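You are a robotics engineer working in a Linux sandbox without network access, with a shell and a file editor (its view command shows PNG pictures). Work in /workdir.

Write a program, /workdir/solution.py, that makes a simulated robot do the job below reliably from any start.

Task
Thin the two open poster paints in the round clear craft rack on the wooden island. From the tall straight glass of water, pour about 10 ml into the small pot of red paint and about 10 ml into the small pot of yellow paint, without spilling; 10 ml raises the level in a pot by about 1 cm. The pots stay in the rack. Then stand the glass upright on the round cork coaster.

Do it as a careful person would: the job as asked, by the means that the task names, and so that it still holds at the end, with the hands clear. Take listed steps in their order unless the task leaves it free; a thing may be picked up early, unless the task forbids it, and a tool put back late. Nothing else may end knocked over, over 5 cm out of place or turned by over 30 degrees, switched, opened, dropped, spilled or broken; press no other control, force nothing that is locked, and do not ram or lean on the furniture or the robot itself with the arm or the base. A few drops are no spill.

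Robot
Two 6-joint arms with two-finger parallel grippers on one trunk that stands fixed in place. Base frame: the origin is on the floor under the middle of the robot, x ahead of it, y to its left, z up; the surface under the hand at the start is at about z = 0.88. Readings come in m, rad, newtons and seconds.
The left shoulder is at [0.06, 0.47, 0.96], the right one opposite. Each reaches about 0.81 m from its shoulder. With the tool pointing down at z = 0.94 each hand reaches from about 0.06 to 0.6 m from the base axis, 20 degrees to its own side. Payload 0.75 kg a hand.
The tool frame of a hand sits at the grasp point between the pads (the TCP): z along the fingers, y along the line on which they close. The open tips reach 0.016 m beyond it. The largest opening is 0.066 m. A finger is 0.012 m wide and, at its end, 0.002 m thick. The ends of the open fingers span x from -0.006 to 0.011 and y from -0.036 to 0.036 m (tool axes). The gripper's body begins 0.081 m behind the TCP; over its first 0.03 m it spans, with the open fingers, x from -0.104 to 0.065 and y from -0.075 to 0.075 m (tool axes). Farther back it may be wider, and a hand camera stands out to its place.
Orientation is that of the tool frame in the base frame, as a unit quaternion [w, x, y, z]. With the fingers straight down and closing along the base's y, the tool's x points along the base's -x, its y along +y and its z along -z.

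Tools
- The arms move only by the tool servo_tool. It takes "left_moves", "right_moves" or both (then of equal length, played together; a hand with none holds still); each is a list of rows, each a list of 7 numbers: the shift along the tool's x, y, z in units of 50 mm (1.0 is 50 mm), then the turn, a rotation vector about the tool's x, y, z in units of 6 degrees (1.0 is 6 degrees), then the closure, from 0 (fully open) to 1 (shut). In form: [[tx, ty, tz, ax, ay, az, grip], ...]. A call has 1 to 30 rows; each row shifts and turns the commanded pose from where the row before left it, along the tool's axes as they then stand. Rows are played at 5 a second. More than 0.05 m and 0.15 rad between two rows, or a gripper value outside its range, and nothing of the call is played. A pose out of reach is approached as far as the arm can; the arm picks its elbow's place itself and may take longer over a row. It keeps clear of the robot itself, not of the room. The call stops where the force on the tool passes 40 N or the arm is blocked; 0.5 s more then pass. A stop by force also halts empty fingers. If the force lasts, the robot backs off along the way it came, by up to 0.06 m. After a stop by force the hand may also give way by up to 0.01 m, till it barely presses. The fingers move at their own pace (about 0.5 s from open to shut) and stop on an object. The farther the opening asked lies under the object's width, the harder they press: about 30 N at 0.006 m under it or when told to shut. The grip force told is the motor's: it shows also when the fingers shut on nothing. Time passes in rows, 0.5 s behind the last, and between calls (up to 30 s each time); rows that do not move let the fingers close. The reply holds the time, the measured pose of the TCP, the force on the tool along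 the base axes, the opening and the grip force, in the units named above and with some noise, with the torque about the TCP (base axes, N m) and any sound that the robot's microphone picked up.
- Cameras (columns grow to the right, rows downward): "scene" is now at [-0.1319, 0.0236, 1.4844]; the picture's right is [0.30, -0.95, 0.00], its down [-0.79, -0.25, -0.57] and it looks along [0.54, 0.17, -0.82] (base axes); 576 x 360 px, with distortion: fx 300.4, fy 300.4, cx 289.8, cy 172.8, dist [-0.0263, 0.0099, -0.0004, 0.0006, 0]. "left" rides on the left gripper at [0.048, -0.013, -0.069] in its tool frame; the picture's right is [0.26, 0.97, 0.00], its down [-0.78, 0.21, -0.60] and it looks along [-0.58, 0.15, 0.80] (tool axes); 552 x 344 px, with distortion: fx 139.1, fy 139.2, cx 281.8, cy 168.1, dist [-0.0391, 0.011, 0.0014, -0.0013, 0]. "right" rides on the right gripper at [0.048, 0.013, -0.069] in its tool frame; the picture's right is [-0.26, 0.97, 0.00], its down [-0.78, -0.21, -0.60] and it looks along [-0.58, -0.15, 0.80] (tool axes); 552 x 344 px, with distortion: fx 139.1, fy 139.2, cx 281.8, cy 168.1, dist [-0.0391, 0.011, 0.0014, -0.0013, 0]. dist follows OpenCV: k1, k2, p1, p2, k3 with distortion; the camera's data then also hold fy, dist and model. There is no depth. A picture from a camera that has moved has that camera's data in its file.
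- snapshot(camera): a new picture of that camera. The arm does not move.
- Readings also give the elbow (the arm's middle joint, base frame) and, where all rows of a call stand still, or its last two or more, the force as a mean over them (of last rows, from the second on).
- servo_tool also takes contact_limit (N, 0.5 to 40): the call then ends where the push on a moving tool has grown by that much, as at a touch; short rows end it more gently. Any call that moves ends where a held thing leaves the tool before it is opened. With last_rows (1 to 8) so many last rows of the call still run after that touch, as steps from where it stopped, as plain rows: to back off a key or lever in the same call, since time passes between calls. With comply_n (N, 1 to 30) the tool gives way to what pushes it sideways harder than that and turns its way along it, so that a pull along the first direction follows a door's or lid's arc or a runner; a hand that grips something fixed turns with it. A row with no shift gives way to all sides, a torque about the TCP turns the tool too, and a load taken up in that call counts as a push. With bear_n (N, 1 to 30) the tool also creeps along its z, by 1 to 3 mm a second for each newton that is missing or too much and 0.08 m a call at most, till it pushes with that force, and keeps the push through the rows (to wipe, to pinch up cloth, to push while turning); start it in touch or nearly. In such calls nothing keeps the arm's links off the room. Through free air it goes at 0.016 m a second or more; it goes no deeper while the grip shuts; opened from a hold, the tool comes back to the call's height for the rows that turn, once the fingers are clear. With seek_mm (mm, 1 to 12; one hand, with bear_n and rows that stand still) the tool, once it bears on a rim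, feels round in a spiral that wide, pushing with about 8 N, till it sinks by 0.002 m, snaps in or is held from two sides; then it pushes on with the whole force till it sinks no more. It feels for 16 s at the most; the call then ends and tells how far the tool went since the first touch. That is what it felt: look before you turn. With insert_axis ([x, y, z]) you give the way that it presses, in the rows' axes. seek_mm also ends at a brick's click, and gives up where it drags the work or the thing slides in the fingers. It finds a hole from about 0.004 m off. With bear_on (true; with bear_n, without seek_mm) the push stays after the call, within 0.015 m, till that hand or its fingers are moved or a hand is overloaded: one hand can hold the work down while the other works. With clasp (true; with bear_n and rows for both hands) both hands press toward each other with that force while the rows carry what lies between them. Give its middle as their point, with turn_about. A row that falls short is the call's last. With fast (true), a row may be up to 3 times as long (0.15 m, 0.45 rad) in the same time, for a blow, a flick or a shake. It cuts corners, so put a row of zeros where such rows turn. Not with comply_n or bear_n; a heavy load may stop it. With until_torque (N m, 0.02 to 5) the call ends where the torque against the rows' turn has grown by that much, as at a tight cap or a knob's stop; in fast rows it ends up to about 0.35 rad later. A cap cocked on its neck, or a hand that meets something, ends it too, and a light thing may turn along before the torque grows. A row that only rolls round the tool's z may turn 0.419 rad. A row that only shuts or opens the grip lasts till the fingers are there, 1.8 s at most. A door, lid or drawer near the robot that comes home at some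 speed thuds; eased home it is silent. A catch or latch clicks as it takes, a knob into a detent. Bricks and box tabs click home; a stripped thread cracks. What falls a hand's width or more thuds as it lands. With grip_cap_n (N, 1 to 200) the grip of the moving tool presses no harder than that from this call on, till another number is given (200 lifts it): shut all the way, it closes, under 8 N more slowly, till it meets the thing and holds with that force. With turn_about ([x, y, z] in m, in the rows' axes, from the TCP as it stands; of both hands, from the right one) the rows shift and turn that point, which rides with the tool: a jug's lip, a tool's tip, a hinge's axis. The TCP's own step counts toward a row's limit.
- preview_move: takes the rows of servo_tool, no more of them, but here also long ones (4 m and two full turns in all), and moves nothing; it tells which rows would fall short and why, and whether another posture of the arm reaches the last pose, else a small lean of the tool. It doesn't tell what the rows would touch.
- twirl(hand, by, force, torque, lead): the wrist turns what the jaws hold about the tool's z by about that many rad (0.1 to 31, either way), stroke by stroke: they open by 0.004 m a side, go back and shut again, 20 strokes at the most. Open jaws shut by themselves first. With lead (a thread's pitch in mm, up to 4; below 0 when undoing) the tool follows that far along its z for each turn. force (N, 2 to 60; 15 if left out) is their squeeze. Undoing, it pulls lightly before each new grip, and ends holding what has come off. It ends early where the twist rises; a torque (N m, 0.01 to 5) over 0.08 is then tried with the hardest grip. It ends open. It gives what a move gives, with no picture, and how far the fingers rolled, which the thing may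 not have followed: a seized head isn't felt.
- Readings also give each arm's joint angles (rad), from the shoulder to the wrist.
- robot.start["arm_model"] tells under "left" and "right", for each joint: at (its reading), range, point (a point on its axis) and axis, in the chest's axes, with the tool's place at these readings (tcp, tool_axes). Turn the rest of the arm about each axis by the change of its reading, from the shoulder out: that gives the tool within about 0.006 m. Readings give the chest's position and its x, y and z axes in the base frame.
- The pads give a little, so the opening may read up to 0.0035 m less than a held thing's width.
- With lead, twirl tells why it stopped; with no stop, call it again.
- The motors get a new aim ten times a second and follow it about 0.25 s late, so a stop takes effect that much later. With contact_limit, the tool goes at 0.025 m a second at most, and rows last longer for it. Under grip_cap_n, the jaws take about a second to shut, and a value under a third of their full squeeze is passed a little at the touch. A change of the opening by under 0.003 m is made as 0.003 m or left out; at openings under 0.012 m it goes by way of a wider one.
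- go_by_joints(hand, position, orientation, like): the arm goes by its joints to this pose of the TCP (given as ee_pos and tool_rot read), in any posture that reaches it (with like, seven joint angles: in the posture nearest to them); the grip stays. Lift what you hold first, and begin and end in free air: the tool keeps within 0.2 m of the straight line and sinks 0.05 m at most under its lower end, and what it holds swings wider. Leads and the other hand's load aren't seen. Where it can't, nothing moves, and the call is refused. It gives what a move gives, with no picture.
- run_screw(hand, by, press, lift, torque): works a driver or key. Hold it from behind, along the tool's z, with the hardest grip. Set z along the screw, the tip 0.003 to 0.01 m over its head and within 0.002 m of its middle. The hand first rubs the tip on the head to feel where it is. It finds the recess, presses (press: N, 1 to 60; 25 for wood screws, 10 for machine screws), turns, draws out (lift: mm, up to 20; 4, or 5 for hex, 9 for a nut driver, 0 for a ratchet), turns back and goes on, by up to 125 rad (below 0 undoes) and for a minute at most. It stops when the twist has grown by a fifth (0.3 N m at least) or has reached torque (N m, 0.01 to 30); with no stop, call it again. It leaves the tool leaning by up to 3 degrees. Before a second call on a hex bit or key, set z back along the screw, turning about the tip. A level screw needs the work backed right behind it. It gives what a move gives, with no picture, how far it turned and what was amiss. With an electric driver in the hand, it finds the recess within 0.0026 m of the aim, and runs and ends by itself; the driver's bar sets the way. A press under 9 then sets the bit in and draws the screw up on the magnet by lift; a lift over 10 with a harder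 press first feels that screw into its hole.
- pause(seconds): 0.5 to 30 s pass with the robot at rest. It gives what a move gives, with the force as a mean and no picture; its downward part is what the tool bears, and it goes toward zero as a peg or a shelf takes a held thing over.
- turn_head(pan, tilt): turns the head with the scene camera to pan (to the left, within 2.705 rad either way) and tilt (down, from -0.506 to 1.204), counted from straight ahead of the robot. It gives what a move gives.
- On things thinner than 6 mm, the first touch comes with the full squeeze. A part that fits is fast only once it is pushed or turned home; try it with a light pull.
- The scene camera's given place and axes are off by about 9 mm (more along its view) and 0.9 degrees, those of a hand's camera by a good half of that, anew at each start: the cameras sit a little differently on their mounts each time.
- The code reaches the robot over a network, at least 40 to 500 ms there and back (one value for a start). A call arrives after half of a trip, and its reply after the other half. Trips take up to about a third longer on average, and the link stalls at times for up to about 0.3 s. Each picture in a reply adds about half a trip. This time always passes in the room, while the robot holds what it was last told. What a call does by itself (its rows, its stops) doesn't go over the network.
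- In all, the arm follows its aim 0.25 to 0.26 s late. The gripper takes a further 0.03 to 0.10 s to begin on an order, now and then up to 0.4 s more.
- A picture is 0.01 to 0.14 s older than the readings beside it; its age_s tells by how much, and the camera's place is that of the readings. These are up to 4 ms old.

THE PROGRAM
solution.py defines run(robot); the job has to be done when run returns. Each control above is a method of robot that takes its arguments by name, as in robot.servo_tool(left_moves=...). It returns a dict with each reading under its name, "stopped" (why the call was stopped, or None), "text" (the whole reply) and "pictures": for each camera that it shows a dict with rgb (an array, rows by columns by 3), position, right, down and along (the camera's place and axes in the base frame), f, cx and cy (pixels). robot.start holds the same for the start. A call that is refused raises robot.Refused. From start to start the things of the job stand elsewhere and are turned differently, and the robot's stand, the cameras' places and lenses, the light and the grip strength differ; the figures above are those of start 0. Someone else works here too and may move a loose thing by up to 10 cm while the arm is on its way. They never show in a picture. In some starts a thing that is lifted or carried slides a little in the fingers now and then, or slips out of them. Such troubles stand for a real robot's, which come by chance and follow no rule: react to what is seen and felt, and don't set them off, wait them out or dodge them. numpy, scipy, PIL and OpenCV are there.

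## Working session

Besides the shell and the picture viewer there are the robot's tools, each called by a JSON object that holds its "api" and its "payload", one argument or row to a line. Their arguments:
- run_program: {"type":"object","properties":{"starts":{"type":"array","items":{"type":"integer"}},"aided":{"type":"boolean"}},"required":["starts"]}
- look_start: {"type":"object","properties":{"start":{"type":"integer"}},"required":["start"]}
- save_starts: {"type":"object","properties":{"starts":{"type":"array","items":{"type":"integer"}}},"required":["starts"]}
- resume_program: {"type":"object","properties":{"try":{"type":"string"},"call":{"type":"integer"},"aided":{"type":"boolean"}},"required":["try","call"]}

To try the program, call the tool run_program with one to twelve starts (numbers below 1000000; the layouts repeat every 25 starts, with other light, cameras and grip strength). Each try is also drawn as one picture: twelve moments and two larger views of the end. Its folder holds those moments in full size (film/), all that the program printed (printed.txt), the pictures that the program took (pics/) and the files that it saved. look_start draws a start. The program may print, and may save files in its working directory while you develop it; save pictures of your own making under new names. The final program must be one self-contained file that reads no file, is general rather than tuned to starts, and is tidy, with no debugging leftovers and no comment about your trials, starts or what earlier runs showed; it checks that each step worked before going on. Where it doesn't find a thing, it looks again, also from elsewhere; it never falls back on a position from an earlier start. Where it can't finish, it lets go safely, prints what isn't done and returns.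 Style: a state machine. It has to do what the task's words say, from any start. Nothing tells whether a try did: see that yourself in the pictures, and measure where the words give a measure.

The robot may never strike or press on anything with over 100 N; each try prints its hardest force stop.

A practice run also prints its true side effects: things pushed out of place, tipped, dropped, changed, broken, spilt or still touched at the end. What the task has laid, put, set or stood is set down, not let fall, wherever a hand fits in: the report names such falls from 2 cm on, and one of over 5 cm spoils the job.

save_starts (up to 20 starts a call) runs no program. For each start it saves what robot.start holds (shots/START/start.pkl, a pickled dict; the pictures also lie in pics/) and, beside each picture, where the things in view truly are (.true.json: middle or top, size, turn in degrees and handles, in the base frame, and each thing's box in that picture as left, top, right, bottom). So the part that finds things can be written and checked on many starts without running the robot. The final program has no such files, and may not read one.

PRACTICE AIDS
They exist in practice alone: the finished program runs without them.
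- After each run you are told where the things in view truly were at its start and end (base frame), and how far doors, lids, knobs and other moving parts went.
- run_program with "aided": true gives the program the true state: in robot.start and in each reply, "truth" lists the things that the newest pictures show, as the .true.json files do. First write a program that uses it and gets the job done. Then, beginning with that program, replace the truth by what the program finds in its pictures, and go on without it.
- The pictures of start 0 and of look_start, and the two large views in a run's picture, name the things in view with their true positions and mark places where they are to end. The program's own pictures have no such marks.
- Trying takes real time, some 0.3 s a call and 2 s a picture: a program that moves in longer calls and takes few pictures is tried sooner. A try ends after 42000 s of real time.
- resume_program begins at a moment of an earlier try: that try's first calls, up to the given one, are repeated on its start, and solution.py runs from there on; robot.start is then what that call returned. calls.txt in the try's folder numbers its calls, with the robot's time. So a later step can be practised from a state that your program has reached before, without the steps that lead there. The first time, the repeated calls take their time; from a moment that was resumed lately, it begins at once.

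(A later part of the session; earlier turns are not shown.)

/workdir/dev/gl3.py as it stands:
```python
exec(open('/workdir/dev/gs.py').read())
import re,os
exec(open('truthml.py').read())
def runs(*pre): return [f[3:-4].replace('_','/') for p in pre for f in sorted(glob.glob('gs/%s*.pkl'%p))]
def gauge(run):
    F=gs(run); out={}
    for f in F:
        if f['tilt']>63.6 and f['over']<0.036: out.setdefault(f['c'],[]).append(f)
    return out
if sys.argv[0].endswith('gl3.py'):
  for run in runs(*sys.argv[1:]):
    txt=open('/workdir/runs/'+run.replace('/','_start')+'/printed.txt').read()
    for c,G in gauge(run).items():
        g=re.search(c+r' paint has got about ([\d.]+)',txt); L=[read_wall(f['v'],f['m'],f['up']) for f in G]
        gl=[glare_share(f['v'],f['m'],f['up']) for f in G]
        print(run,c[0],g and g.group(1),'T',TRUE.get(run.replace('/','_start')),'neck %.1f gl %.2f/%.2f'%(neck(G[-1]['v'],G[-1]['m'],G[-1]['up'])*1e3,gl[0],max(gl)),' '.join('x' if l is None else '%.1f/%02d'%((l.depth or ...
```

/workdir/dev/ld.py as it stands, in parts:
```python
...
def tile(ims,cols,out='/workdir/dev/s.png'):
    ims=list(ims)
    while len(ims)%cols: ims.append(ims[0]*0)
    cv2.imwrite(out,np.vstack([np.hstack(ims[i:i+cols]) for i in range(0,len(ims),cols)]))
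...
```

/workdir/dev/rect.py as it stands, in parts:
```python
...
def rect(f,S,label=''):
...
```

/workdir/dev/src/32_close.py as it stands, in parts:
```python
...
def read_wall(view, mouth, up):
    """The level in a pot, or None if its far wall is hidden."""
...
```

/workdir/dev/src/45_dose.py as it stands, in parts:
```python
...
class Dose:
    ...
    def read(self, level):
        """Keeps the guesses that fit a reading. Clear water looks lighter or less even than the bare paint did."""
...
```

{"api": "run_program", "payload": {
  "starts": [282,283,284,285,286,287,288,289,290,291,292,293]
}}

```text
start 282: the program ran to its end; ended at 265 s after 141 calls; force stops 0; side effects: none; picture: runs/071_start282/film.png
truly, at the start (base frame, m): tall glass middle [0.475, -0.211, 0.955], turned -56.0 degrees; poster paint pot middle [0.378, 0.08, 0.92], turned -90.0 degrees; poster paint pot middle [0.393, -0.058, 0.92], turned -90.0 degrees; coaster middle [0.594, -0.267, 0.883], turned 170.0 degrees; paint pot lid middle [0.35, 0.41, 0.886], turned -90.0 degrees; art brush middle [0.465, -0.095, 0.967], turned -90.0 degrees; wooden craft stick middle [0.443, -0.051, 0.983], turned -90.0 degrees; paint pot lid middle [0.35, 0.35, 0.886], turned -90.0 degrees; wooden craft stick middle [0.454, -0.052, 0.983], turned -90.0 degrees; paint pot lid middle [0.369, -0.015, 0.951], turned -90.0 degrees; wooden craft stick middle [0.465, -0.053, 0.984], turned -90.0 degrees; wooden craft stick middle [0.476, -0.053, 0.984], turned -90.0 degrees; poster paint pot middle [0.369, -0.015, 0.92], turned -90.0 degrees; paint pot lid middle [0.41, 0.002, 0.951], turned -90.0 degrees; paint pot lid middle [0.362, 0.032, 0.951], turned -90.0 degrees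; glue cap middle [0.5, 0.003, 1.023], turned -90.0 degrees
truly, at the end (base frame, m): tall glass middle [0.587, -0.263, 0.961], turned -11.0 degrees; poster paint pot middle [0.378, 0.08, 0.92], turned -90.0 degrees; poster paint pot middle [0.393, -0.058, 0.92], turned -90.0 degrees; coaster middle [0.594, -0.267, 0.883], turned 170.0 degrees; paint pot lid middle [0.35, 0.41, 0.886], turned -90.0 degrees; paint pot lid middle [0.35, 0.35, 0.886], turned -90.0 degrees; glue cap middle [0.464, 0.11, 1.029], turned -90.0 degrees
truly, parts that move: craft turntable turns from 0 (shut) to 360 (open) degrees: -0 at the start, -0 to -0 on the way, -0 at the end
take: the glass may have been moved
The red paint has got about 9.1 ml.
aim: the glass slid in the fingers
The yellow paint has got about 9.5 ml.
Both paints are thinned; the glass is on the coaster.

start 283: the program ran to its end; ended at 235 s after 127 calls; force stops 0; side effects: none; picture: runs/071_start283/film.png
truly, at the start (base frame, m): tall glass middle [0.365, -0.331, 0.955], turned -114.0 degrees; poster paint pot middle [0.328, -0.031, 0.92], turned -90.0 degrees; poster paint pot middle [0.343, -0.169, 0.92], turned -90.0 degrees; coaster middle [0.518, -0.376, 0.883], turned -148.0 degrees; art brush middle [0.415, -0.206, 0.967], turned -90.0 degrees; wooden craft stick middle [0.393, -0.162, 0.983], turned -90.0 degrees; wooden craft stick middle [0.404, -0.163, 0.983], turned -90.0 degrees; wooden craft stick middle [0.415, -0.164, 0.984], turned -90.0 degrees; wooden craft stick middle [0.426, -0.164, 0.984], turned -90.0 degrees; paint pot lid middle [0.3, 0.31, 0.886], turned -90.0 degrees; paint pot lid middle [0.319, -0.126, 0.951], turned -90.0 degrees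; paint pot lid middle [0.36, -0.109, 0.951], turned -90.0 degrees; green pencil middle [0.46, -0.146, 0.971], turned -90.0 degrees; poster paint pot middle [0.319, -0.126, 0.92], turned -90.0 degrees; glue cap middle [0.45, -0.108, 1.023], turned -90.0 degrees; paint pot lid middle [0.3, 0.25, 0.886], turned -90.0 degrees
truly, at the end (base frame, m): tall glass middle [0.517, -0.373, 0.961], turned -44.0 degrees; poster paint pot middle [0.328, -0.031, 0.92], turned -90.0 degrees; poster paint pot middle [0.343, -0.169, 0.92], turned -90.0 degrees; coaster middle [0.519, -0.375, 0.883], turned -148.0 degrees; art brush middle [0.415, -0.206, 0.967], turned -90.0 degrees; paint pot lid middle [0.3, 0.31, 0.886], turned -90.0 degrees; wooden craft stick middle [0.404, -0.163, 0.983], turned -90.0 degrees; wooden craft stick middle [0.393, -0.162, 0.982], turned -90.0 degrees; wooden craft stick middle [0.415, -0.164, 0.984], turned -90.0 degrees; wooden craft stick middle [0.426, -0.164, 0.984], turned -90.0 degrees; paint pot lid middle [0.3, 0.25, 0.886], turned -90.0 degrees; glue cap middle [0.45, -0.108, 1.023], turned -90.0 degrees; green pencil middle [0.46, -0.146, 0.971], turned -90.0 degrees; green pencil middle [0.474, -0.151, 0.968], turned -90.0 degrees
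truly, parts that move: craft turntable turns from 0 (shut) to 360 (open) degrees: -0 at the start, -0 to -0 on the way, -0 at the end
take: the glass may have been moved
The red paint has got about 8.9 ml.
The yellow paint has got about 9.0 ml.
Both paints are thinned; the glass is on the coaster.

start 284: the program ran to its end; ended at 366 s after 218 calls; force stops 0; side effects: none; picture: runs/071_start284/film.png
truly, at the start (base frame, m): tall glass middle [0.483, -0.159, 0.955], turned -110.0 degrees; poster paint pot middle [0.335, 0.108, 0.92], turned -90.0 degrees; poster paint pot middle [0.35, -0.03, 0.92], turned -90.0 degrees; coaster middle [0.599, -0.369, 0.883], turned 61.0 degrees; art brush middle [0.422, -0.067, 0.967], turned -90.0 degrees; wooden craft stick middle [0.4, -0.023, 0.983], turned -90.0 degrees; wooden craft stick middle [0.411, -0.024, 0.983], turned -90.0 degrees; wooden craft stick middle [0.422, -0.025, 0.984], turned -90.0 degrees; wooden craft stick middle [0.433, -0.025, 0.984], turned -90.0 degrees; paint pot lid middle [0.35, 0.31, 0.886], turned -90.0 degrees; paint pot lid middle [0.326, 0.013, 0.951], turned -90.0 degrees; paint pot lid middle [0.367, 0.03, 0.951], turned -90.0 degrees; poster paint pot middle [0.326, 0.013, 0.92], turned -90.0 degrees; glue cap middle [0.457, 0.031, 1.023], turned -90.0 degrees; green pencil middle [0.467, -0.007, 0.971], turned -90.0 degrees; paint pot lid middle [0.35, 0.25, 0.886], turned -90.0 degrees
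truly, at the end (base frame, m): tall glass middle [0.597, -0.367, 0.961], turned -149.0 degrees; poster paint pot middle [0.335, 0.108, 0.92], turned -90.0 degrees; poster paint pot middle [0.35, -0.03, 0.92], turned -90.0 degrees; coaster middle [0.599, -0.369, 0.883], turned 61.0 degrees; paint pot lid middle [0.35, 0.31, 0.886], turned -90.0 degrees; glue cap middle [0.421, 0.138, 1.029], turned -90.0 degrees; paint pot lid middle [0.35, 0.25, 0.886], turned -90.0 degrees
truly, parts that move: craft turntable turns from 0 (shut) to 360 (open) degrees: -0 at the start, -0 to -0 on the way, -0 at the end
The red paint has got about 9.4 ml.
The yellow paint has got about 9.3 ml.
Both paints are thinned; the glass is on the coaster.

start 285: the program ran to its end; ended at 556 s after 344 calls; force stops 0; side effects: none; picture: runs/071_start285/film.png
truly, at the start (base frame, m): tall glass middle [0.437, -0.053, 0.955], turned 92.0 degrees; poster paint pot middle [0.393, 0.208, 0.92], turned -90.0 degrees; poster paint pot middle [0.408, 0.07, 0.92], turned -90.0 degrees; coaster middle [0.598, -0.169, 0.883], turned 24.0 degrees; paint pot lid middle [0.384, 0.113, 0.951], turned -90.0 degrees; paint pot lid middle [0.377, 0.16, 0.951], turned -90.0 degrees; paint pot lid middle [0.426, 0.13, 0.951], turned -90.0 degrees; wooden craft stick middle [0.458, 0.077, 0.983], turned -90.0 degrees; glue cap middle [0.485, 0.17, 1.029], turned -90.0 degrees; poster paint pot middle [0.384, 0.113, 0.92], turned -90.0 degrees; poster paint pot middle [0.377, 0.16, 0.92], turned -90.0 degrees; wooden craft stick middle [0.469, 0.076, 0.983], turned -90.0 degrees; wooden craft stick middle [0.48, 0.075, 0.984], turned -90.0 degrees; glue cap middle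 [0.479, 0.238, 1.029], turned -90.0 degrees; poster paint pot middle [0.426, 0.13, 0.92], turned -90.0 degrees; wooden craft stick middle [0.491, 0.075, 0.984], turned -90.0 degrees
truly, at the end (base frame, m): tall glass middle [0.597, -0.169, 0.961], turned -15.0 degrees; poster paint pot middle [0.393, 0.208, 0.92], turned -90.0 degrees; poster paint pot middle [0.408, 0.07, 0.92], turned -90.0 degrees; coaster middle [0.598, -0.169, 0.883], turned 24.0 degrees; glue cap middle [0.479, 0.238, 1.029], turned -90.0 degrees; paint pot lid middle [0.4, 0.41, 0.886], turned -90.0 degrees; paint pot lid middle [0.4, 0.35, 0.886], turned -90.0 degrees; glue cap middle [0.485, 0.17, 1.029], turned -90.0 degrees; craft glue bottle middle [0.479, 0.238, 0.954], turned -90.0 degrees; paint pot lid middle [0.377, 0.16, 0.951], turned -90.0 degrees; glue cap middle [0.515, 0.131, 1.023], turned -90.0 degrees
truly, parts that move: craft turntable turns from 0 (shut) to 360 (open) degrees: -0 at the start, -0 to -0 on the way, -0 at the end
aim: the glass slid in the fingers
The red paint has got about 9.7 ml.
pour: the lip is no longer over the yellow pot
The glass slid in the fingers and is put back.
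The yellow paint has got about 9.8 ml.
Both paints are thinned; the glass is on the coaster.

start 286: the program ran to its end; ended at 413 s after 200 calls; force stops 0; side effects: none; picture: runs/071_start286/film.png
truly, at the start (base frame, m): tall glass middle [0.484, -0.294, 0.955], turned 134.0 degrees; poster paint pot middle [0.422, 0.058, 0.92], turned -90.0 degrees; poster paint pot middle [0.437, -0.08, 0.92], turned -90.0 degrees; coaster middle [0.698, -0.268, 0.883], turned 28.0 degrees; paint pot lid middle [0.3, 0.26, 0.886], turned -90.0 degrees; paint pot lid middle [0.3, 0.2, 0.886], turned -90.0 degrees
truly, at the end (base frame, m): tall glass middle [0.7, -0.271, 0.961], turned -168.0 degrees; poster paint pot middle [0.422, 0.058, 0.92], turned -90.0 degrees; poster paint pot middle [0.437, -0.08, 0.92], turned -90.0 degrees; coaster middle [0.698, -0.268, 0.883], turned 28.0 degrees; paint pot lid middle [0.3, 0.26, 0.886], turned -90.0 degrees
truly, parts that move: craft turntable turns from 0 (shut) to 360 (open) degrees: -0 at the start, -0 to -0 on the way, -0 at the end
take: the right arm was stopped: stopped in row 8 (right hand): the held thing left the tool; the commanded pose is now the measured one
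recover: the glass is not in the fingers
The red paint has got about 9.2 ml.
The yellow paint has got about 9.3 ml.
Both paints are thinned; the glass is on the coaster.

start 287: the program ran to its end; ended at 224 s after 111 calls; force stops 0; side effects: none; picture: runs/071_start287/film.png
truly, at the start (base frame, m): tall glass middle [0.297, -0.317, 0.955], turned -170.0 degrees; poster paint pot middle [0.328, -0.001, 0.92], turned -90.0 degrees; poster paint pot middle [0.343, -0.139, 0.92], turned -90.0 degrees; coaster middle [0.462, -0.392, 0.883], turned -79.0 degrees; paint pot lid middle [0.3, 0.31, 0.886], turned -90.0 degrees; art brush middle [0.415, -0.176, 0.967], turned -90.0 degrees; wooden craft stick middle [0.393, -0.132, 0.983], turned -90.0 degrees; paint pot lid middle [0.3, 0.25, 0.886], turned -90.0 degrees; wooden craft stick middle [0.404, -0.133, 0.983], turned -90.0 degrees; wooden craft stick middle [0.415, -0.134, 0.984], turned -90.0 degrees; wooden craft stick middle [0.426, -0.134, 0.984], turned -90.0 degrees; paint pot lid middle [0.319, -0.096, 0.951], turned -90.0 degrees; green pencil middle [0.46, -0.116, 0.971], turned -90.0 degrees; green pencil middle [0.474, -0.121, 0.968], turned -90.0 degrees; glue cap middle [0.45, -0.078, 1.023], turned -90.0 degrees; paint pot lid middle [0.36, -0.079, 0.951], turned -90.0 degrees
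truly, at the end (base frame, m): tall glass middle [0.464, -0.395, 0.961], turned -83.0 degrees; poster paint pot middle [0.328, -0.001, 0.92], turned -90.0 degrees; poster paint pot middle [0.343, -0.139, 0.92], turned -90.0 degrees; coaster middle [0.462, -0.392, 0.883], turned -79.0 degrees; paint pot lid middle [0.3, 0.31, 0.886], turned -90.0 degrees; art brush middle [0.415, -0.176, 0.967], turned -90.0 degrees; paint pot lid middle [0.3, 0.25, 0.886], turned -90.0 degrees; wooden craft stick middle [0.404, -0.133, 0.983], turned -90.0 degrees; wooden craft stick middle [0.393, -0.131, 0.982], turned -90.0 degrees; wooden craft stick middle [0.415, -0.133, 0.984], turned -90.0 degrees; wooden craft stick middle [0.426, -0.134, 0.984], turned -90.0 degrees
truly, parts that move: craft turntable turns from 0 (shut) to 360 (open) degrees: -0 at the start, -0 to -0 on the way, -0 at the end
The red paint has got about 9.8 ml.
The yellow paint has got about 9.0 ml.
Both paints are thinned; the glass is on the coaster.

start 288: the program ran to its end; ended at 350 s after 213 calls; force stops 0; side effects: none; picture: runs/071_start288/film.png
truly, at the start (base frame, m): tall glass middle [0.379, -0.195, 0.955], turned 18.0 degrees; poster paint pot middle [0.424, 0.158, 0.92], turned -90.0 degrees; poster paint pot middle [0.439, 0.02, 0.92], turned -90.0 degrees; coaster middle [0.634, -0.211, 0.883], turned -128.0 degrees; paint pot lid middle [0.408, 0.11, 0.951], turned -90.0 degrees; paint pot lid middle [0.415, 0.063, 0.951], turned -90.0 degrees; paint pot lid middle [0.457, 0.08, 0.951], turned -90.0 degrees; poster paint pot middle [0.408, 0.11, 0.92], turned -90.0 degrees; glue cap middle [0.516, 0.12, 1.029], turned -90.0 degrees;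 poster paint pot middle [0.415, 0.063, 0.92], turned -90.0 degrees; wooden craft stick middle [0.489, 0.027, 0.983], turned -90.0 degrees; glue cap middle [0.51, 0.188, 1.029], turned -90.0 degrees; wooden craft stick middle [0.5, 0.026, 0.983], turned -90.0 degrees; wooden craft stick middle [0.511, 0.025, 0.984], turned -90.0 degrees; poster paint pot middle [0.457, 0.08, 0.92], turned -90.0 degrees; glue cap middle [0.546, 0.081, 1.023], turned -90.0 degrees
truly, at the end (base frame, m): tall glass middle [0.637, -0.209, 0.961], turned -52.0 degrees; poster paint pot middle [0.424, 0.158, 0.92], turned -90.0 degrees; poster paint pot middle [0.439, 0.02, 0.92], turned -90.0 degrees; coaster middle [0.634, -0.211, 0.883], turned -128.0 degrees; paint pot lid middle [0.3, 0.36, 0.886], turned -90.0 degrees; glue cap middle [0.51, 0.188, 1.029], turned -90.0 degrees; paint pot lid middle [0.3, 0.3, 0.886], turned -90.0 degrees; craft glue bottle middle [0.51, 0.188, 0.954], turned -90.0 degrees
truly, parts that move: craft turntable turns from 0 (shut) to 360 (open) degrees: -0 at the start, -0 to -0 on the way, -0 at the end
The red paint has got about 9.5 ml.
The yellow paint has got about 10.0 ml.
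Both paints are thinned; the glass is on the coaster.

start 289: the program ran to its end; ended at 325 s after 171 calls; force stops 0; side effects: none; picture: runs/071_start289/film.png
truly, at the start (base frame, m): tall glass middle [0.408, -0.128, 0.955], turned -22.0 degrees; poster paint pot middle [0.43, 0.116, 0.92], turned -94.0 degrees; poster paint pot middle [0.443, -0.032, 0.92], turned -90.0 degrees; coaster middle [0.634, -0.225, 0.883], turned 166.0 degrees; paint pot lid middle [0.412, 0.058, 0.951], turned -90.0 degrees; paint pot lid middle [0.419, 0.011, 0.951], turned -90.0 degrees; poster paint pot middle [0.412, 0.058, 0.92], turned -90.0 degrees; paint pot lid middle [0.46, 0.028, 0.951], turned -90.0 degrees; glue cap middle [0.52, 0.068, 1.029], turned -90.0 degrees; glue cap middle [0.514, 0.136, 1.029], turned -90.0 degrees; poster paint pot middle [0.419, 0.011, 0.92], turned -90.0 degrees; wooden craft stick middle [0.493, -0.025, 0.983], turned -90.0 degrees; wooden craft stick middle [0.504, -0.026, 0.983], turned -90.0 degrees; poster paint pot middle [0.46, 0.028, 0.92], turned -90.0 degrees; wooden craft stick middle [0.515, -0.027, 0.984], turned -90.0 degrees; glue cap middle [0.55, 0.029, 1.023], turned -90.0 degrees
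truly, at the end (base frame, m): tall glass middle [0.636, -0.224, 0.961], turned -77.0 degrees; poster paint pot middle [0.43, 0.116, 0.92], turned -94.0 degrees; poster paint pot middle [0.443, -0.032, 0.92], turned -90.0 degrees; coaster middle [0.634, -0.225, 0.883], turned 166.0 degrees; paint pot lid middle [0.4, 0.36, 0.886], turned -90.0 degrees; paint pot lid middle [0.4, 0.3, 0.886], turned -90.0 degrees; glue cap middle [0.514, 0.136, 1.029], turned -90.0 degrees
truly, parts that move: craft turntable turns from 0 (shut) to 360 (open) degrees: -0 at the start, -0 to -0 on the way, -0 at the end
The red paint has got about 8.9 ml.
The yellow paint has got about 9.6 ml.
Both paints are thinned; the glass is on the coaster.

start 290: the program ran to its end; ended at 484 s after 224 calls; force stops 0; side effects: none; picture: runs/071_start290/film.png
truly, at the start (base frame, m): tall glass middle [0.409, -0.142, 0.955], turned 58.0 degrees; poster paint pot middle [0.339, 0.158, 0.92], turned -90.0 degrees; poster paint pot middle [0.354, 0.02, 0.92], turned -90.0 degrees; coaster middle [0.623, -0.194, 0.883], turned 147.0 degrees; paint pot lid middle [0.323, 0.11, 0.951], turned -90.0 degrees; glue cap middle [0.431, 0.12, 1.029], turned -90.0 degrees; paint pot lid middle [0.33, 0.063, 0.951], turned -90.0 degrees; glue cap middle [0.425, 0.188, 1.029], turned -90.0 degrees; paint pot lid middle [0.372, 0.08, 0.951], turned -90.0 degrees; wooden craft stick middle [0.404, 0.027, 0.983], turned -90.0 degrees; glue cap middle [0.461, 0.081, 1.023], turned -90.0 degrees; wooden craft stick middle [0.415, 0.026, 0.983], turned -90.0 degrees; poster paint pot middle [0.323, 0.11, 0.92], turned -90.0 degrees; wooden craft stick middle [0.426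, 0.025, 0.984], turned -90.0 degrees; poster paint pot middle [0.33, 0.063, 0.92], turned -90.0 degrees; wooden craft stick middle [0.437, 0.025, 0.984], turned -90.0 degrees
truly, at the end (base frame, m): tall glass middle [0.626, -0.191, 0.961], turned 7.0 degrees; poster paint pot middle [0.339, 0.158, 0.92], turned -90.0 degrees; poster paint pot middle [0.354, 0.02, 0.92], turned -90.0 degrees; coaster middle [0.624, -0.194, 0.883], turned 147.0 degrees; glue cap middle [0.425, 0.188, 1.029], turned -90.0 degrees; paint pot lid middle [0.35, 0.36, 0.886], turned -90.0 degrees; paint pot lid middle [0.35, 0.3, 0.886], turned -90.0 degrees; craft glue bottle middle [0.425, 0.188, 0.954], turned -90.0 degrees; glue cap middle [0.431, 0.12, 1.029], turned -90.0 degrees
truly, parts that move: craft turntable turns from 0 (shut) to 360 (open) degrees: -0 at the start, -0 to -0 on the way, -0 at the end
The red paint has got about 9.3 ml.
The yellow paint has got about 9.9 ml.
Both paints are thinned; the glass is on the coaster.

start 291: the program ran to its end; ended at 356 s after 213 calls; force stops 0; side effects: none; picture: runs/071_start291/film.png
truly, at the start (base frame, m): tall glass middle [0.36, -0.232, 0.955], turned -8.0 degrees; poster paint pot middle [0.432, 0.108, 0.92], turned -90.0 degrees; poster paint pot middle [0.447, -0.03, 0.92], turned -90.0 degrees; coaster middle [0.714, -0.278, 0.883], turned -136.0 degrees; paint pot lid middle [0.35, 0.31, 0.886], turned -90.0 degrees; art brush middle [0.519, -0.067, 0.967], turned -90.0 degrees; paint pot lid middle [0.423, 0.013, 0.951], turned -90.0 degrees; wooden craft stick middle [0.497, -0.023, 0.983], turned -90.0 degrees; wooden craft stick middle [0.508, -0.024, 0.983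], turned -90.0 degrees; wooden craft stick middle [0.519, -0.025, 0.984], turned -90.0 degrees; paint pot lid middle [0.35, 0.25, 0.886], turned -90.0 degrees; wooden craft stick middle [0.53, -0.025, 0.984], turned -90.0 degrees; poster paint pot middle [0.423, 0.013, 0.92], turned -90.0 degrees; paint pot lid middle [0.465, 0.03, 0.951], turned -90.0 degrees; paint pot lid middle [0.416, 0.06, 0.951], turned -90.0 degrees; poster paint pot middle [0.465, 0.03, 0.92], turned -90.0 degrees
truly, at the end (base frame, m): tall glass middle [0.714, -0.278, 0.961], turned -103.0 degrees; poster paint pot middle [0.432, 0.108, 0.92], turned -90.0 degrees; poster paint pot middle [0.447, -0.03, 0.92], turned -90.0 degrees; coaster middle [0.714, -0.278, 0.883], turned -136.0 degrees; paint pot lid middle [0.35, 0.31, 0.886], turned -90.0 degrees; paint pot lid middle [0.35, 0.25, 0.886], turned -90.0 degrees; glue cap middle [0.518, 0.138, 1.029], turned -90.0 degrees
truly, parts that move: craft turntable turns from 0 (shut) to 360 (open) degrees: -0 at the start, -0 to -0 on the way, -0 at the end
The red paint has got about 9.1 ml.
The yellow paint has got about 9.6 ml.
Both paints are thinned; the glass is on the coaster.

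start 292: the program ran to its end; ended at 407 s after 247 calls; force stops 0; side effects: none; picture: runs/071_start292/film.png
truly, at the start (base frame, m): tall glass middle [0.349, -0.183, 0.955], turned 106.0 degrees; poster paint pot middle [0.374, 0.215, 0.92], turned 1.0 degrees; poster paint pot middle [0.36, 0.07, 0.92], turned -90.0 degrees; coaster middle [0.5, -0.088, 0.883], turned -95.0 degrees; glue cap middle [0.437, 0.17, 1.029], turned -90.0 degrees; glue cap middle [0.431, 0.238, 1.029], turned -90.0 degrees; paint pot lid middle [0.329, 0.16, 0.951], turned -90.0 degrees; paint pot lid middle [0.336, 0.113, 0.951], turned -90.0 degrees; glue cap middle [0.467, 0.131, 1.023], turned -90.0 degrees; paint pot lid middle [0.378, 0.13, 0.951], turned -90.0 degrees; wooden craft stick middle [0.41, 0.077, 0.983], turned -90.0 degrees; wooden craft stick middle [0.421, 0.076, 0.983], turned -90.0 degrees; wooden craft stick middle [0.432, 0.075, 0.984], turned -90.0 degrees; wooden craft stick middle [0.443, 0.075, 0.984], turned -90.0 degrees; poster paint pot middle [0.329, 0.16, 0.92], turned -90.0 degrees; tacky glue bottle middle [0.437, 0.17, 0.956], turned -90.0 degrees
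truly, at the end (base frame, m): tall glass middle [0.503, -0.089, 0.961], turned 55.0 degrees; poster paint pot middle [0.374, 0.215, 0.92], turned 1.0 degrees; poster paint pot middle [0.36, 0.07, 0.92], turned -90.0 degrees; coaster middle [0.501, -0.087, 0.883], turned -95.0 degrees; glue cap middle [0.431, 0.238, 1.029], turned -90.0 degrees; paint pot lid middle [0.35, 0.41, 0.886], turned -90.0 degrees; paint pot lid middle [0.35, 0.35, 0.886], turned -90.0 degrees; glue cap middle [0.437, 0.17, 1.029], turned -90.0 degrees; craft glue bottle middle [0.431, 0.238, 0.954], turned -90.0 degrees; glue cap middle [0.467, 0.131, 1.023], turned -90.0 degrees; paint pot lid middle [0.329, 0.16, 0.951], turned -90.0 degrees; tacky glue bottle middle [0.437, 0.17, 0.956], turned -90.0 degrees
truly, parts that move: craft turntable turns from 0 (shut) to 360 (open) degrees: -0 at the start, -0 to -0 on the way, -0 at the end
The red paint has got about 9.6 ml.
aim: the glass slid in the fingers
The yellow paint has got about 10.6 ml.
Both paints are thinned; the glass is on the coaster.

start 293: the program ran to its end; ended at 220 s after 116 calls; force stops 0; side effects: none; picture: runs/071_start293/film.png
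truly, at the start (base frame, m): tall glass middle [0.361, -0.31, 0.955], turned 104.0 degrees; poster paint pot middle [0.378, 0.015, 0.92], turned -90.0 degrees; poster paint pot middle [0.393, -0.123, 0.92], turned -90.0 degrees; coaster middle [0.6, -0.347, 0.883], turned -179.0 degrees; art brush middle [0.465, -0.16, 0.967], turned -90.0 degrees; wooden craft stick middle [0.443, -0.116, 0.983], turned -90.0 degrees; wooden craft stick middle [0.454, -0.117, 0.983], turned -90.0 degrees; wooden craft stick middle [0.465, -0.118, 0.984], turned -90.0 degrees; paint pot lid middle [0.369, -0.08, 0.951], turned -90.0 degrees; wooden craft stick middle [0.476, -0.118, 0.984], turned -90.0 degrees; paint pot lid middle [0.35, 0.31, 0.886], turned -90.0 degrees; paint pot lid middle [0.41, -0.063, 0.951], turned -90.0 degrees; poster paint pot middle [0.369, -0.08, 0.92], turned -90.0 degrees; paint pot lid middle [0.362, -0.033, 0.951], turned -90.0 degrees; glue cap middle [0.5, -0.062, 1.023], turned -90.0 degrees; green pencil middle [0.51, -0.1, 0.971], turned -90.0 degrees
truly, at the end (base frame, m): tall glass middle [0.599, -0.348, 0.961], turned -165.0 degrees; poster paint pot middle [0.378, 0.015, 0.92], turned -90.0 degrees; poster paint pot middle [0.393, -0.123, 0.92], turned -90.0 degrees; coaster middle [0.6, -0.347, 0.883], turned -179.0 degrees; paint pot lid middle [0.35, 0.31, 0.886], turned -90.0 degrees; paint pot lid middle [0.35, 0.25, 0.886], turned -90.0 degrees; art brush middle [0.465, -0.16, 0.967], turned -90.0 degrees
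truly, parts that move: craft turntable turns from 0 (shut) to 360 (open) degrees: -0 at the start, -0 to -0 on the way, -0 at the end
The red paint has got about 9.0 ml.
The yellow paint has got about 8.9 ml.
Both paints are thinned; the glass is on the coaster.
```

```bash
cd /workdir/dev; python gset.py 071 >/dev/null; python - <<'E'
import sys; sys.argv=['x']
exec(open('/workdir/dev/rect.py').read())
ims=[]
for run in runs('071'):
    for c,G in gauge(run).items():
        s=''
        for f in [G[0],G[-1]]:
            l=read_wall(f['v'],f['m'],f['up']); t='x' if l is None else '%.1f/%02d%s'%((l.depth or 0)*1e3,100*l.shade,'' if l.grey_depth is None else ' G%.1f'%(1e3*l.grey_depth)); s+='  '+t
            ims.append(rect(f,240,'%s %s'%(run[4:],t)))
        print(run,c,s)
tile(ims,8)
E
grep -n -i "left the tool" -B3 -A2 ../runs/071_start286/calls.txt | cut -c1-250; cat ../runs/071_start286/printed.txt
```

```text
071/282 red   10.8/51  1.8/19
071/282 yellow   11.7/85  3.3/26
071/283 red   10.7/73  5.8/34
071/283 yellow   12.0/92  5.3/05 G4.8
071/284 red   10.3/59  5.2/03 G2.2
071/284 yellow   11.5/67  3.6/19
071/285 red   10.2/70  5.1/19
071/285 yellow   11.4/78  3.6/02
071/286 red   10.4/55  5.1/26
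071/286 yellow   11.7/82  5.7/21
071/287 red   11.0/70  0.0/00
071/287 yellow   11.8/83  3.4/32
071/288 red   11.2/68  5.3/19
071/288 yellow   11.6/75  3.1/01
071/289 red   10.8/67  4.6/09 G4.4
071/289 yellow   11.7/82  3.6/20
071/290 red   10.5/62  6.1/21
071/290 yellow   11.6/74  0.0/00
071/291 red   10.3/59  5.5/22
071/291 yellow   11.8/69  3.8/15
071/292 red   10.0/68  0.0/00
071/292 yellow   11.2/78  0.0/03 G1.0
071/293 red   10.8/65  3.6/06
071/293 yellow   12.2/83  3.8/36
take: the right arm was stopped: stopped in row 8 (right hand): the held thing left the tool; the commanded pose is now the measured one
recover: the glass is not in the fingers
The red paint has got about 9.2 ml.
The yellow paint has got about 9.3 ml.
Both paints are thinned; the glass is on the coaster.
```

View /workdir/dev/s.png

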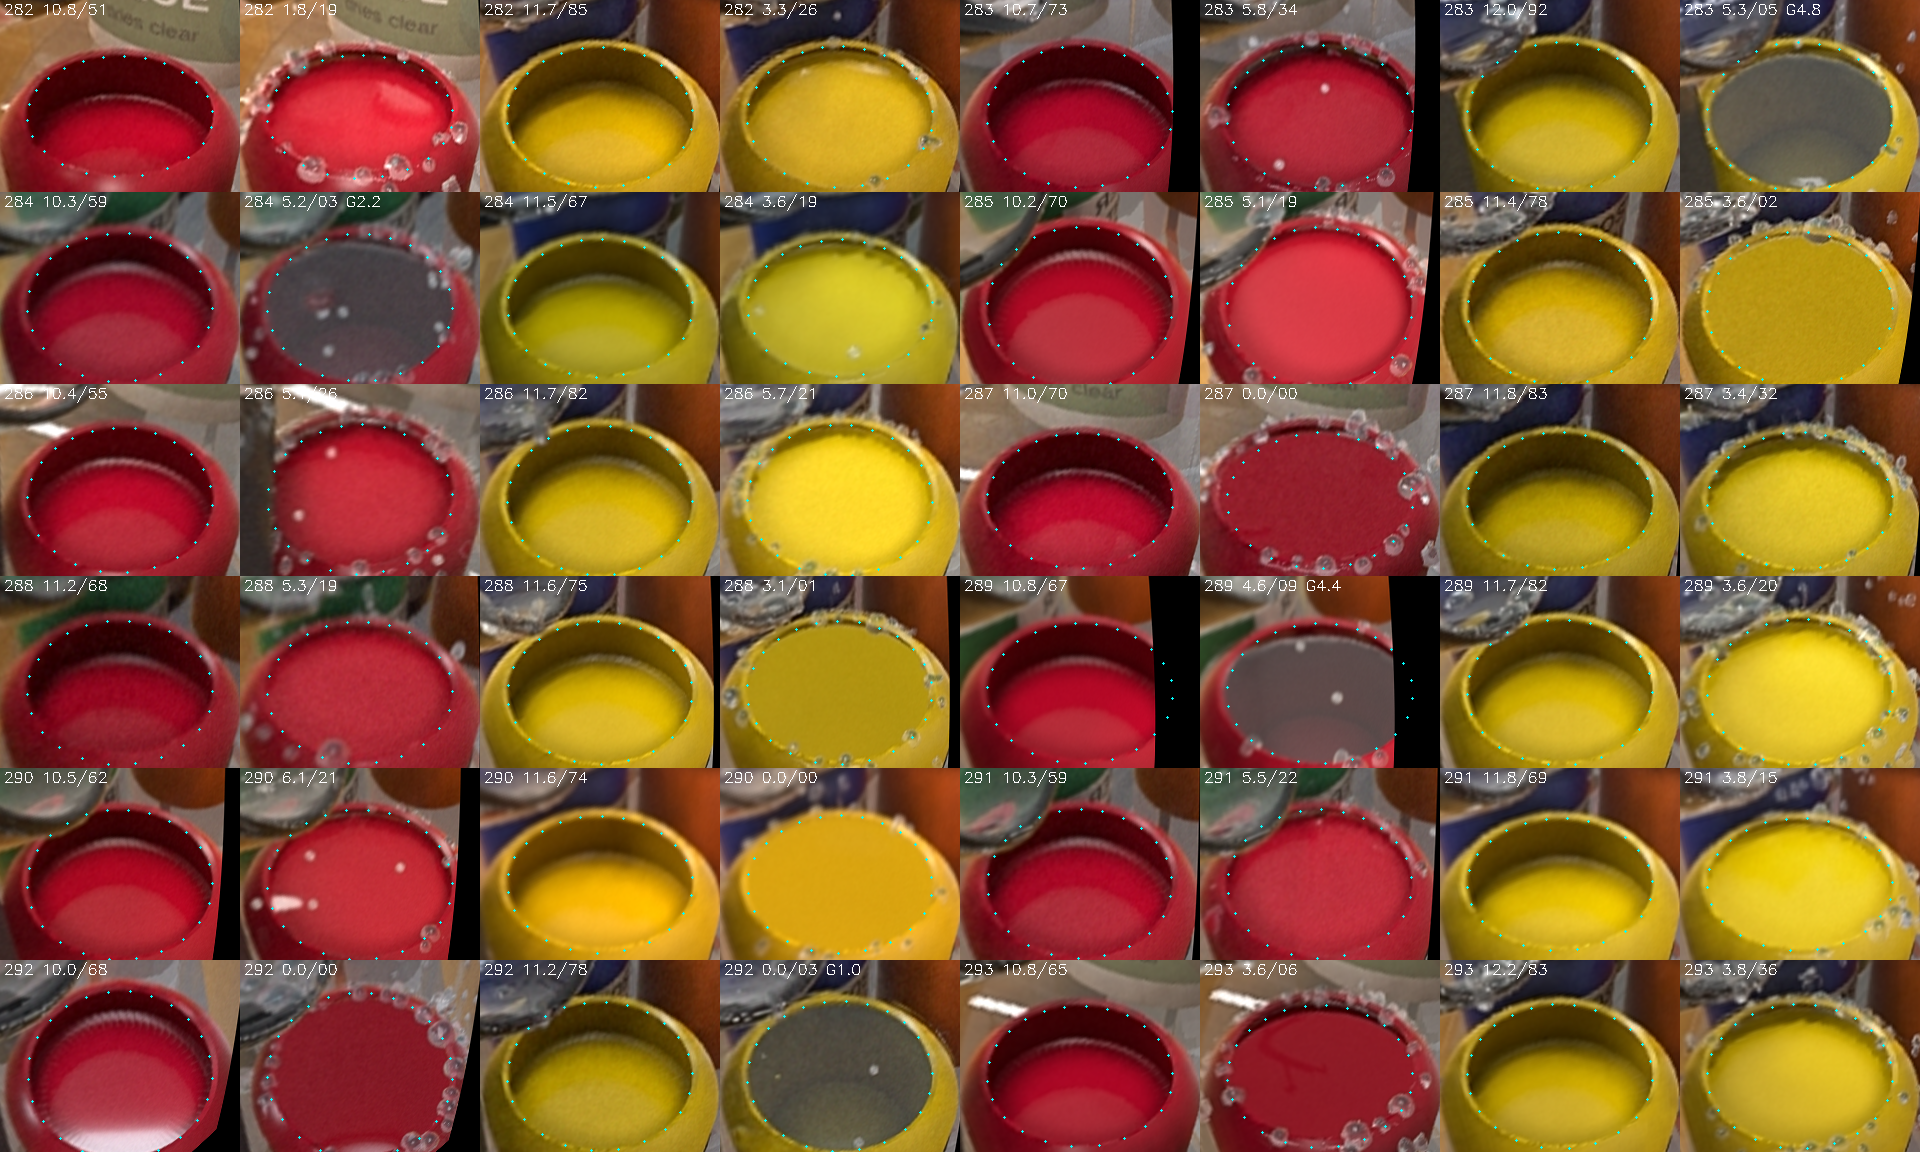

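View /workdir/runs/071_start286/film.png

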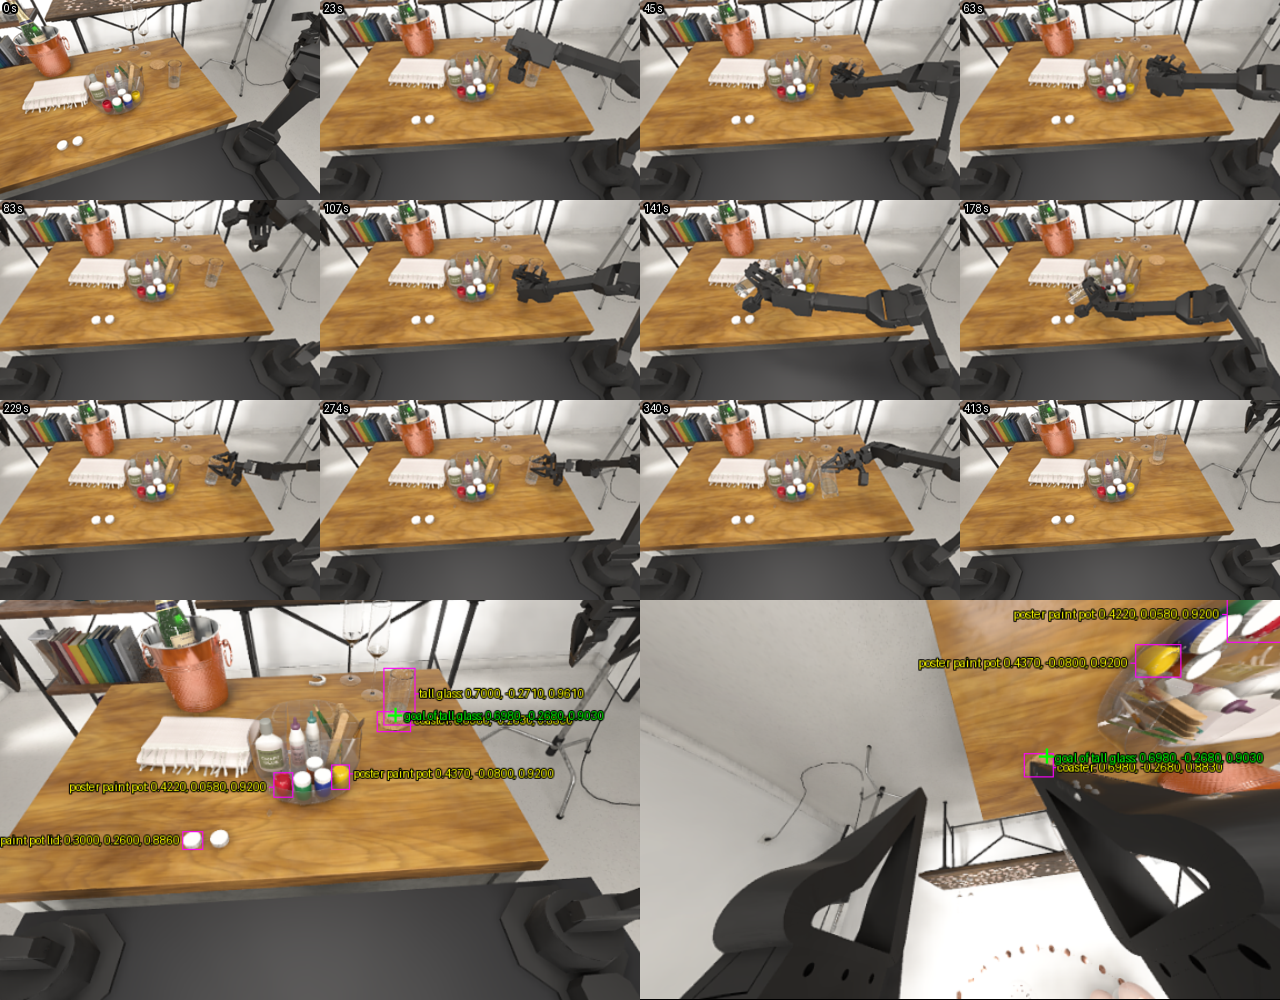

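```bash
cd /workdir; cmp solution.py dev/solution_071.py && echo "same as tested"; sed -n 1,32p solution.py; grep -n -i "truth\|trial\|practice\|debug\|experiment\|earlier run\|start [0-9]\|open(\|imwrite\|pickle\|sleep" solution.py; python -c "import ast;ast.parse(open('solution.py').read());print('parses')"
```

```text
same as tested
"""Thins the red and the yellow poster paint from the glass of water, then stands the glass on its coaster.

The glass is held just under its rim with the hand's camera above it. That camera then sees
the rim, the pot's mouth and the level in the pot in one picture, and the pour is steered by it.
Lengths are in metres and angles in radians unless a name or a comment says otherwise.
"""
from collections import Counter, namedtuple
from copy import copy

import cv2
import numpy as np
from scipy.ndimage import map_coordinates
from scipy.optimize import least_squares
from scipy.spatial.transform import Rotation

DEG = np.pi / 180
UP = np.array([0.0, 0.0, 1.0])

# Sizes of the things of the job.
TABLE = 0.88
GLASS_RADIUS, GLASS_HEIGHT, RIM_RADIUS = 0.031, 0.15, 0.030
WATER_RADIUS, WATER_UNDER_RIM = 0.028, (0.086, 0.122)
COASTER_RADIUS, COASTER_TOP = 0.05, TABLE + 0.006
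POT_RADIUS, POT_SHOULDER, POT_NECK, POT_MOUTH, POT_BORE = 0.0205, 0.0043, 0.0138, 0.0153, 0.018
POT_TOP = TABLE + 0.064
LID_TOP, LOOSE_LID_TOP, TALL_THINGS_TOP = TABLE + 0.077, TABLE + 0.014, TABLE + 0.32
TRUNK_FRONT, TRUNK_TOP = 0.15, TABLE + 0.015

# The rack, in its own axes with the origin on its pivot: a low front with the pots, a tall back.
RACK_RADIUS, RACK_FRONT_TOP, RACK_DIVIDER = 0.138, TABLE + 0.056, -0.038
RACK_WALL_TOP, RACK_CONTENTS_TOP = TABLE + 0.125, TABLE + 0.2
RACK_YELLOW = np.array([-0.077, -0.080, 0.0])
286:    trials = grid(np.arange(-40, 40.1, 1) * DEG, *[np.arange(-0.003, 0.0031, 0.0015)] * 2)
287:    lids = (RACK_LIDS - RACK_YELLOW) @ np.swapaxes(about(2, trials[:, 0]), 1, 2) + at_height(yellow, LID_TOP)
288:    lids[..., :2] += trials[:, None, 1:]
291:    return trials[scores.argmax(), 0], scores.max()
484:    def best(trials, blur, count, keep):
485:        parts = np.array_split(trials, len(trials) // 3000 + 1)
487:        return trials[np.argsort(0.01 * ((trials / spread) ** 2).sum(1) - scores)[:keep]]
489:    trials = best(grid(*[np.arange(-(r // s), r // s + 1) * s for r, s in zip(reach, steps)]), 2.5, 14, 40)
491:        trials = np.repeat(trials, 400 // len(trials), 0)
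492:        trials = best(trials + 0.5 * 0.7 ** k * np.array(steps) * rng.normal(size=trials.shape), blur, 32, keep)
493:    rims, axes = pose(np.median(trials, 0)[None])
parses
```

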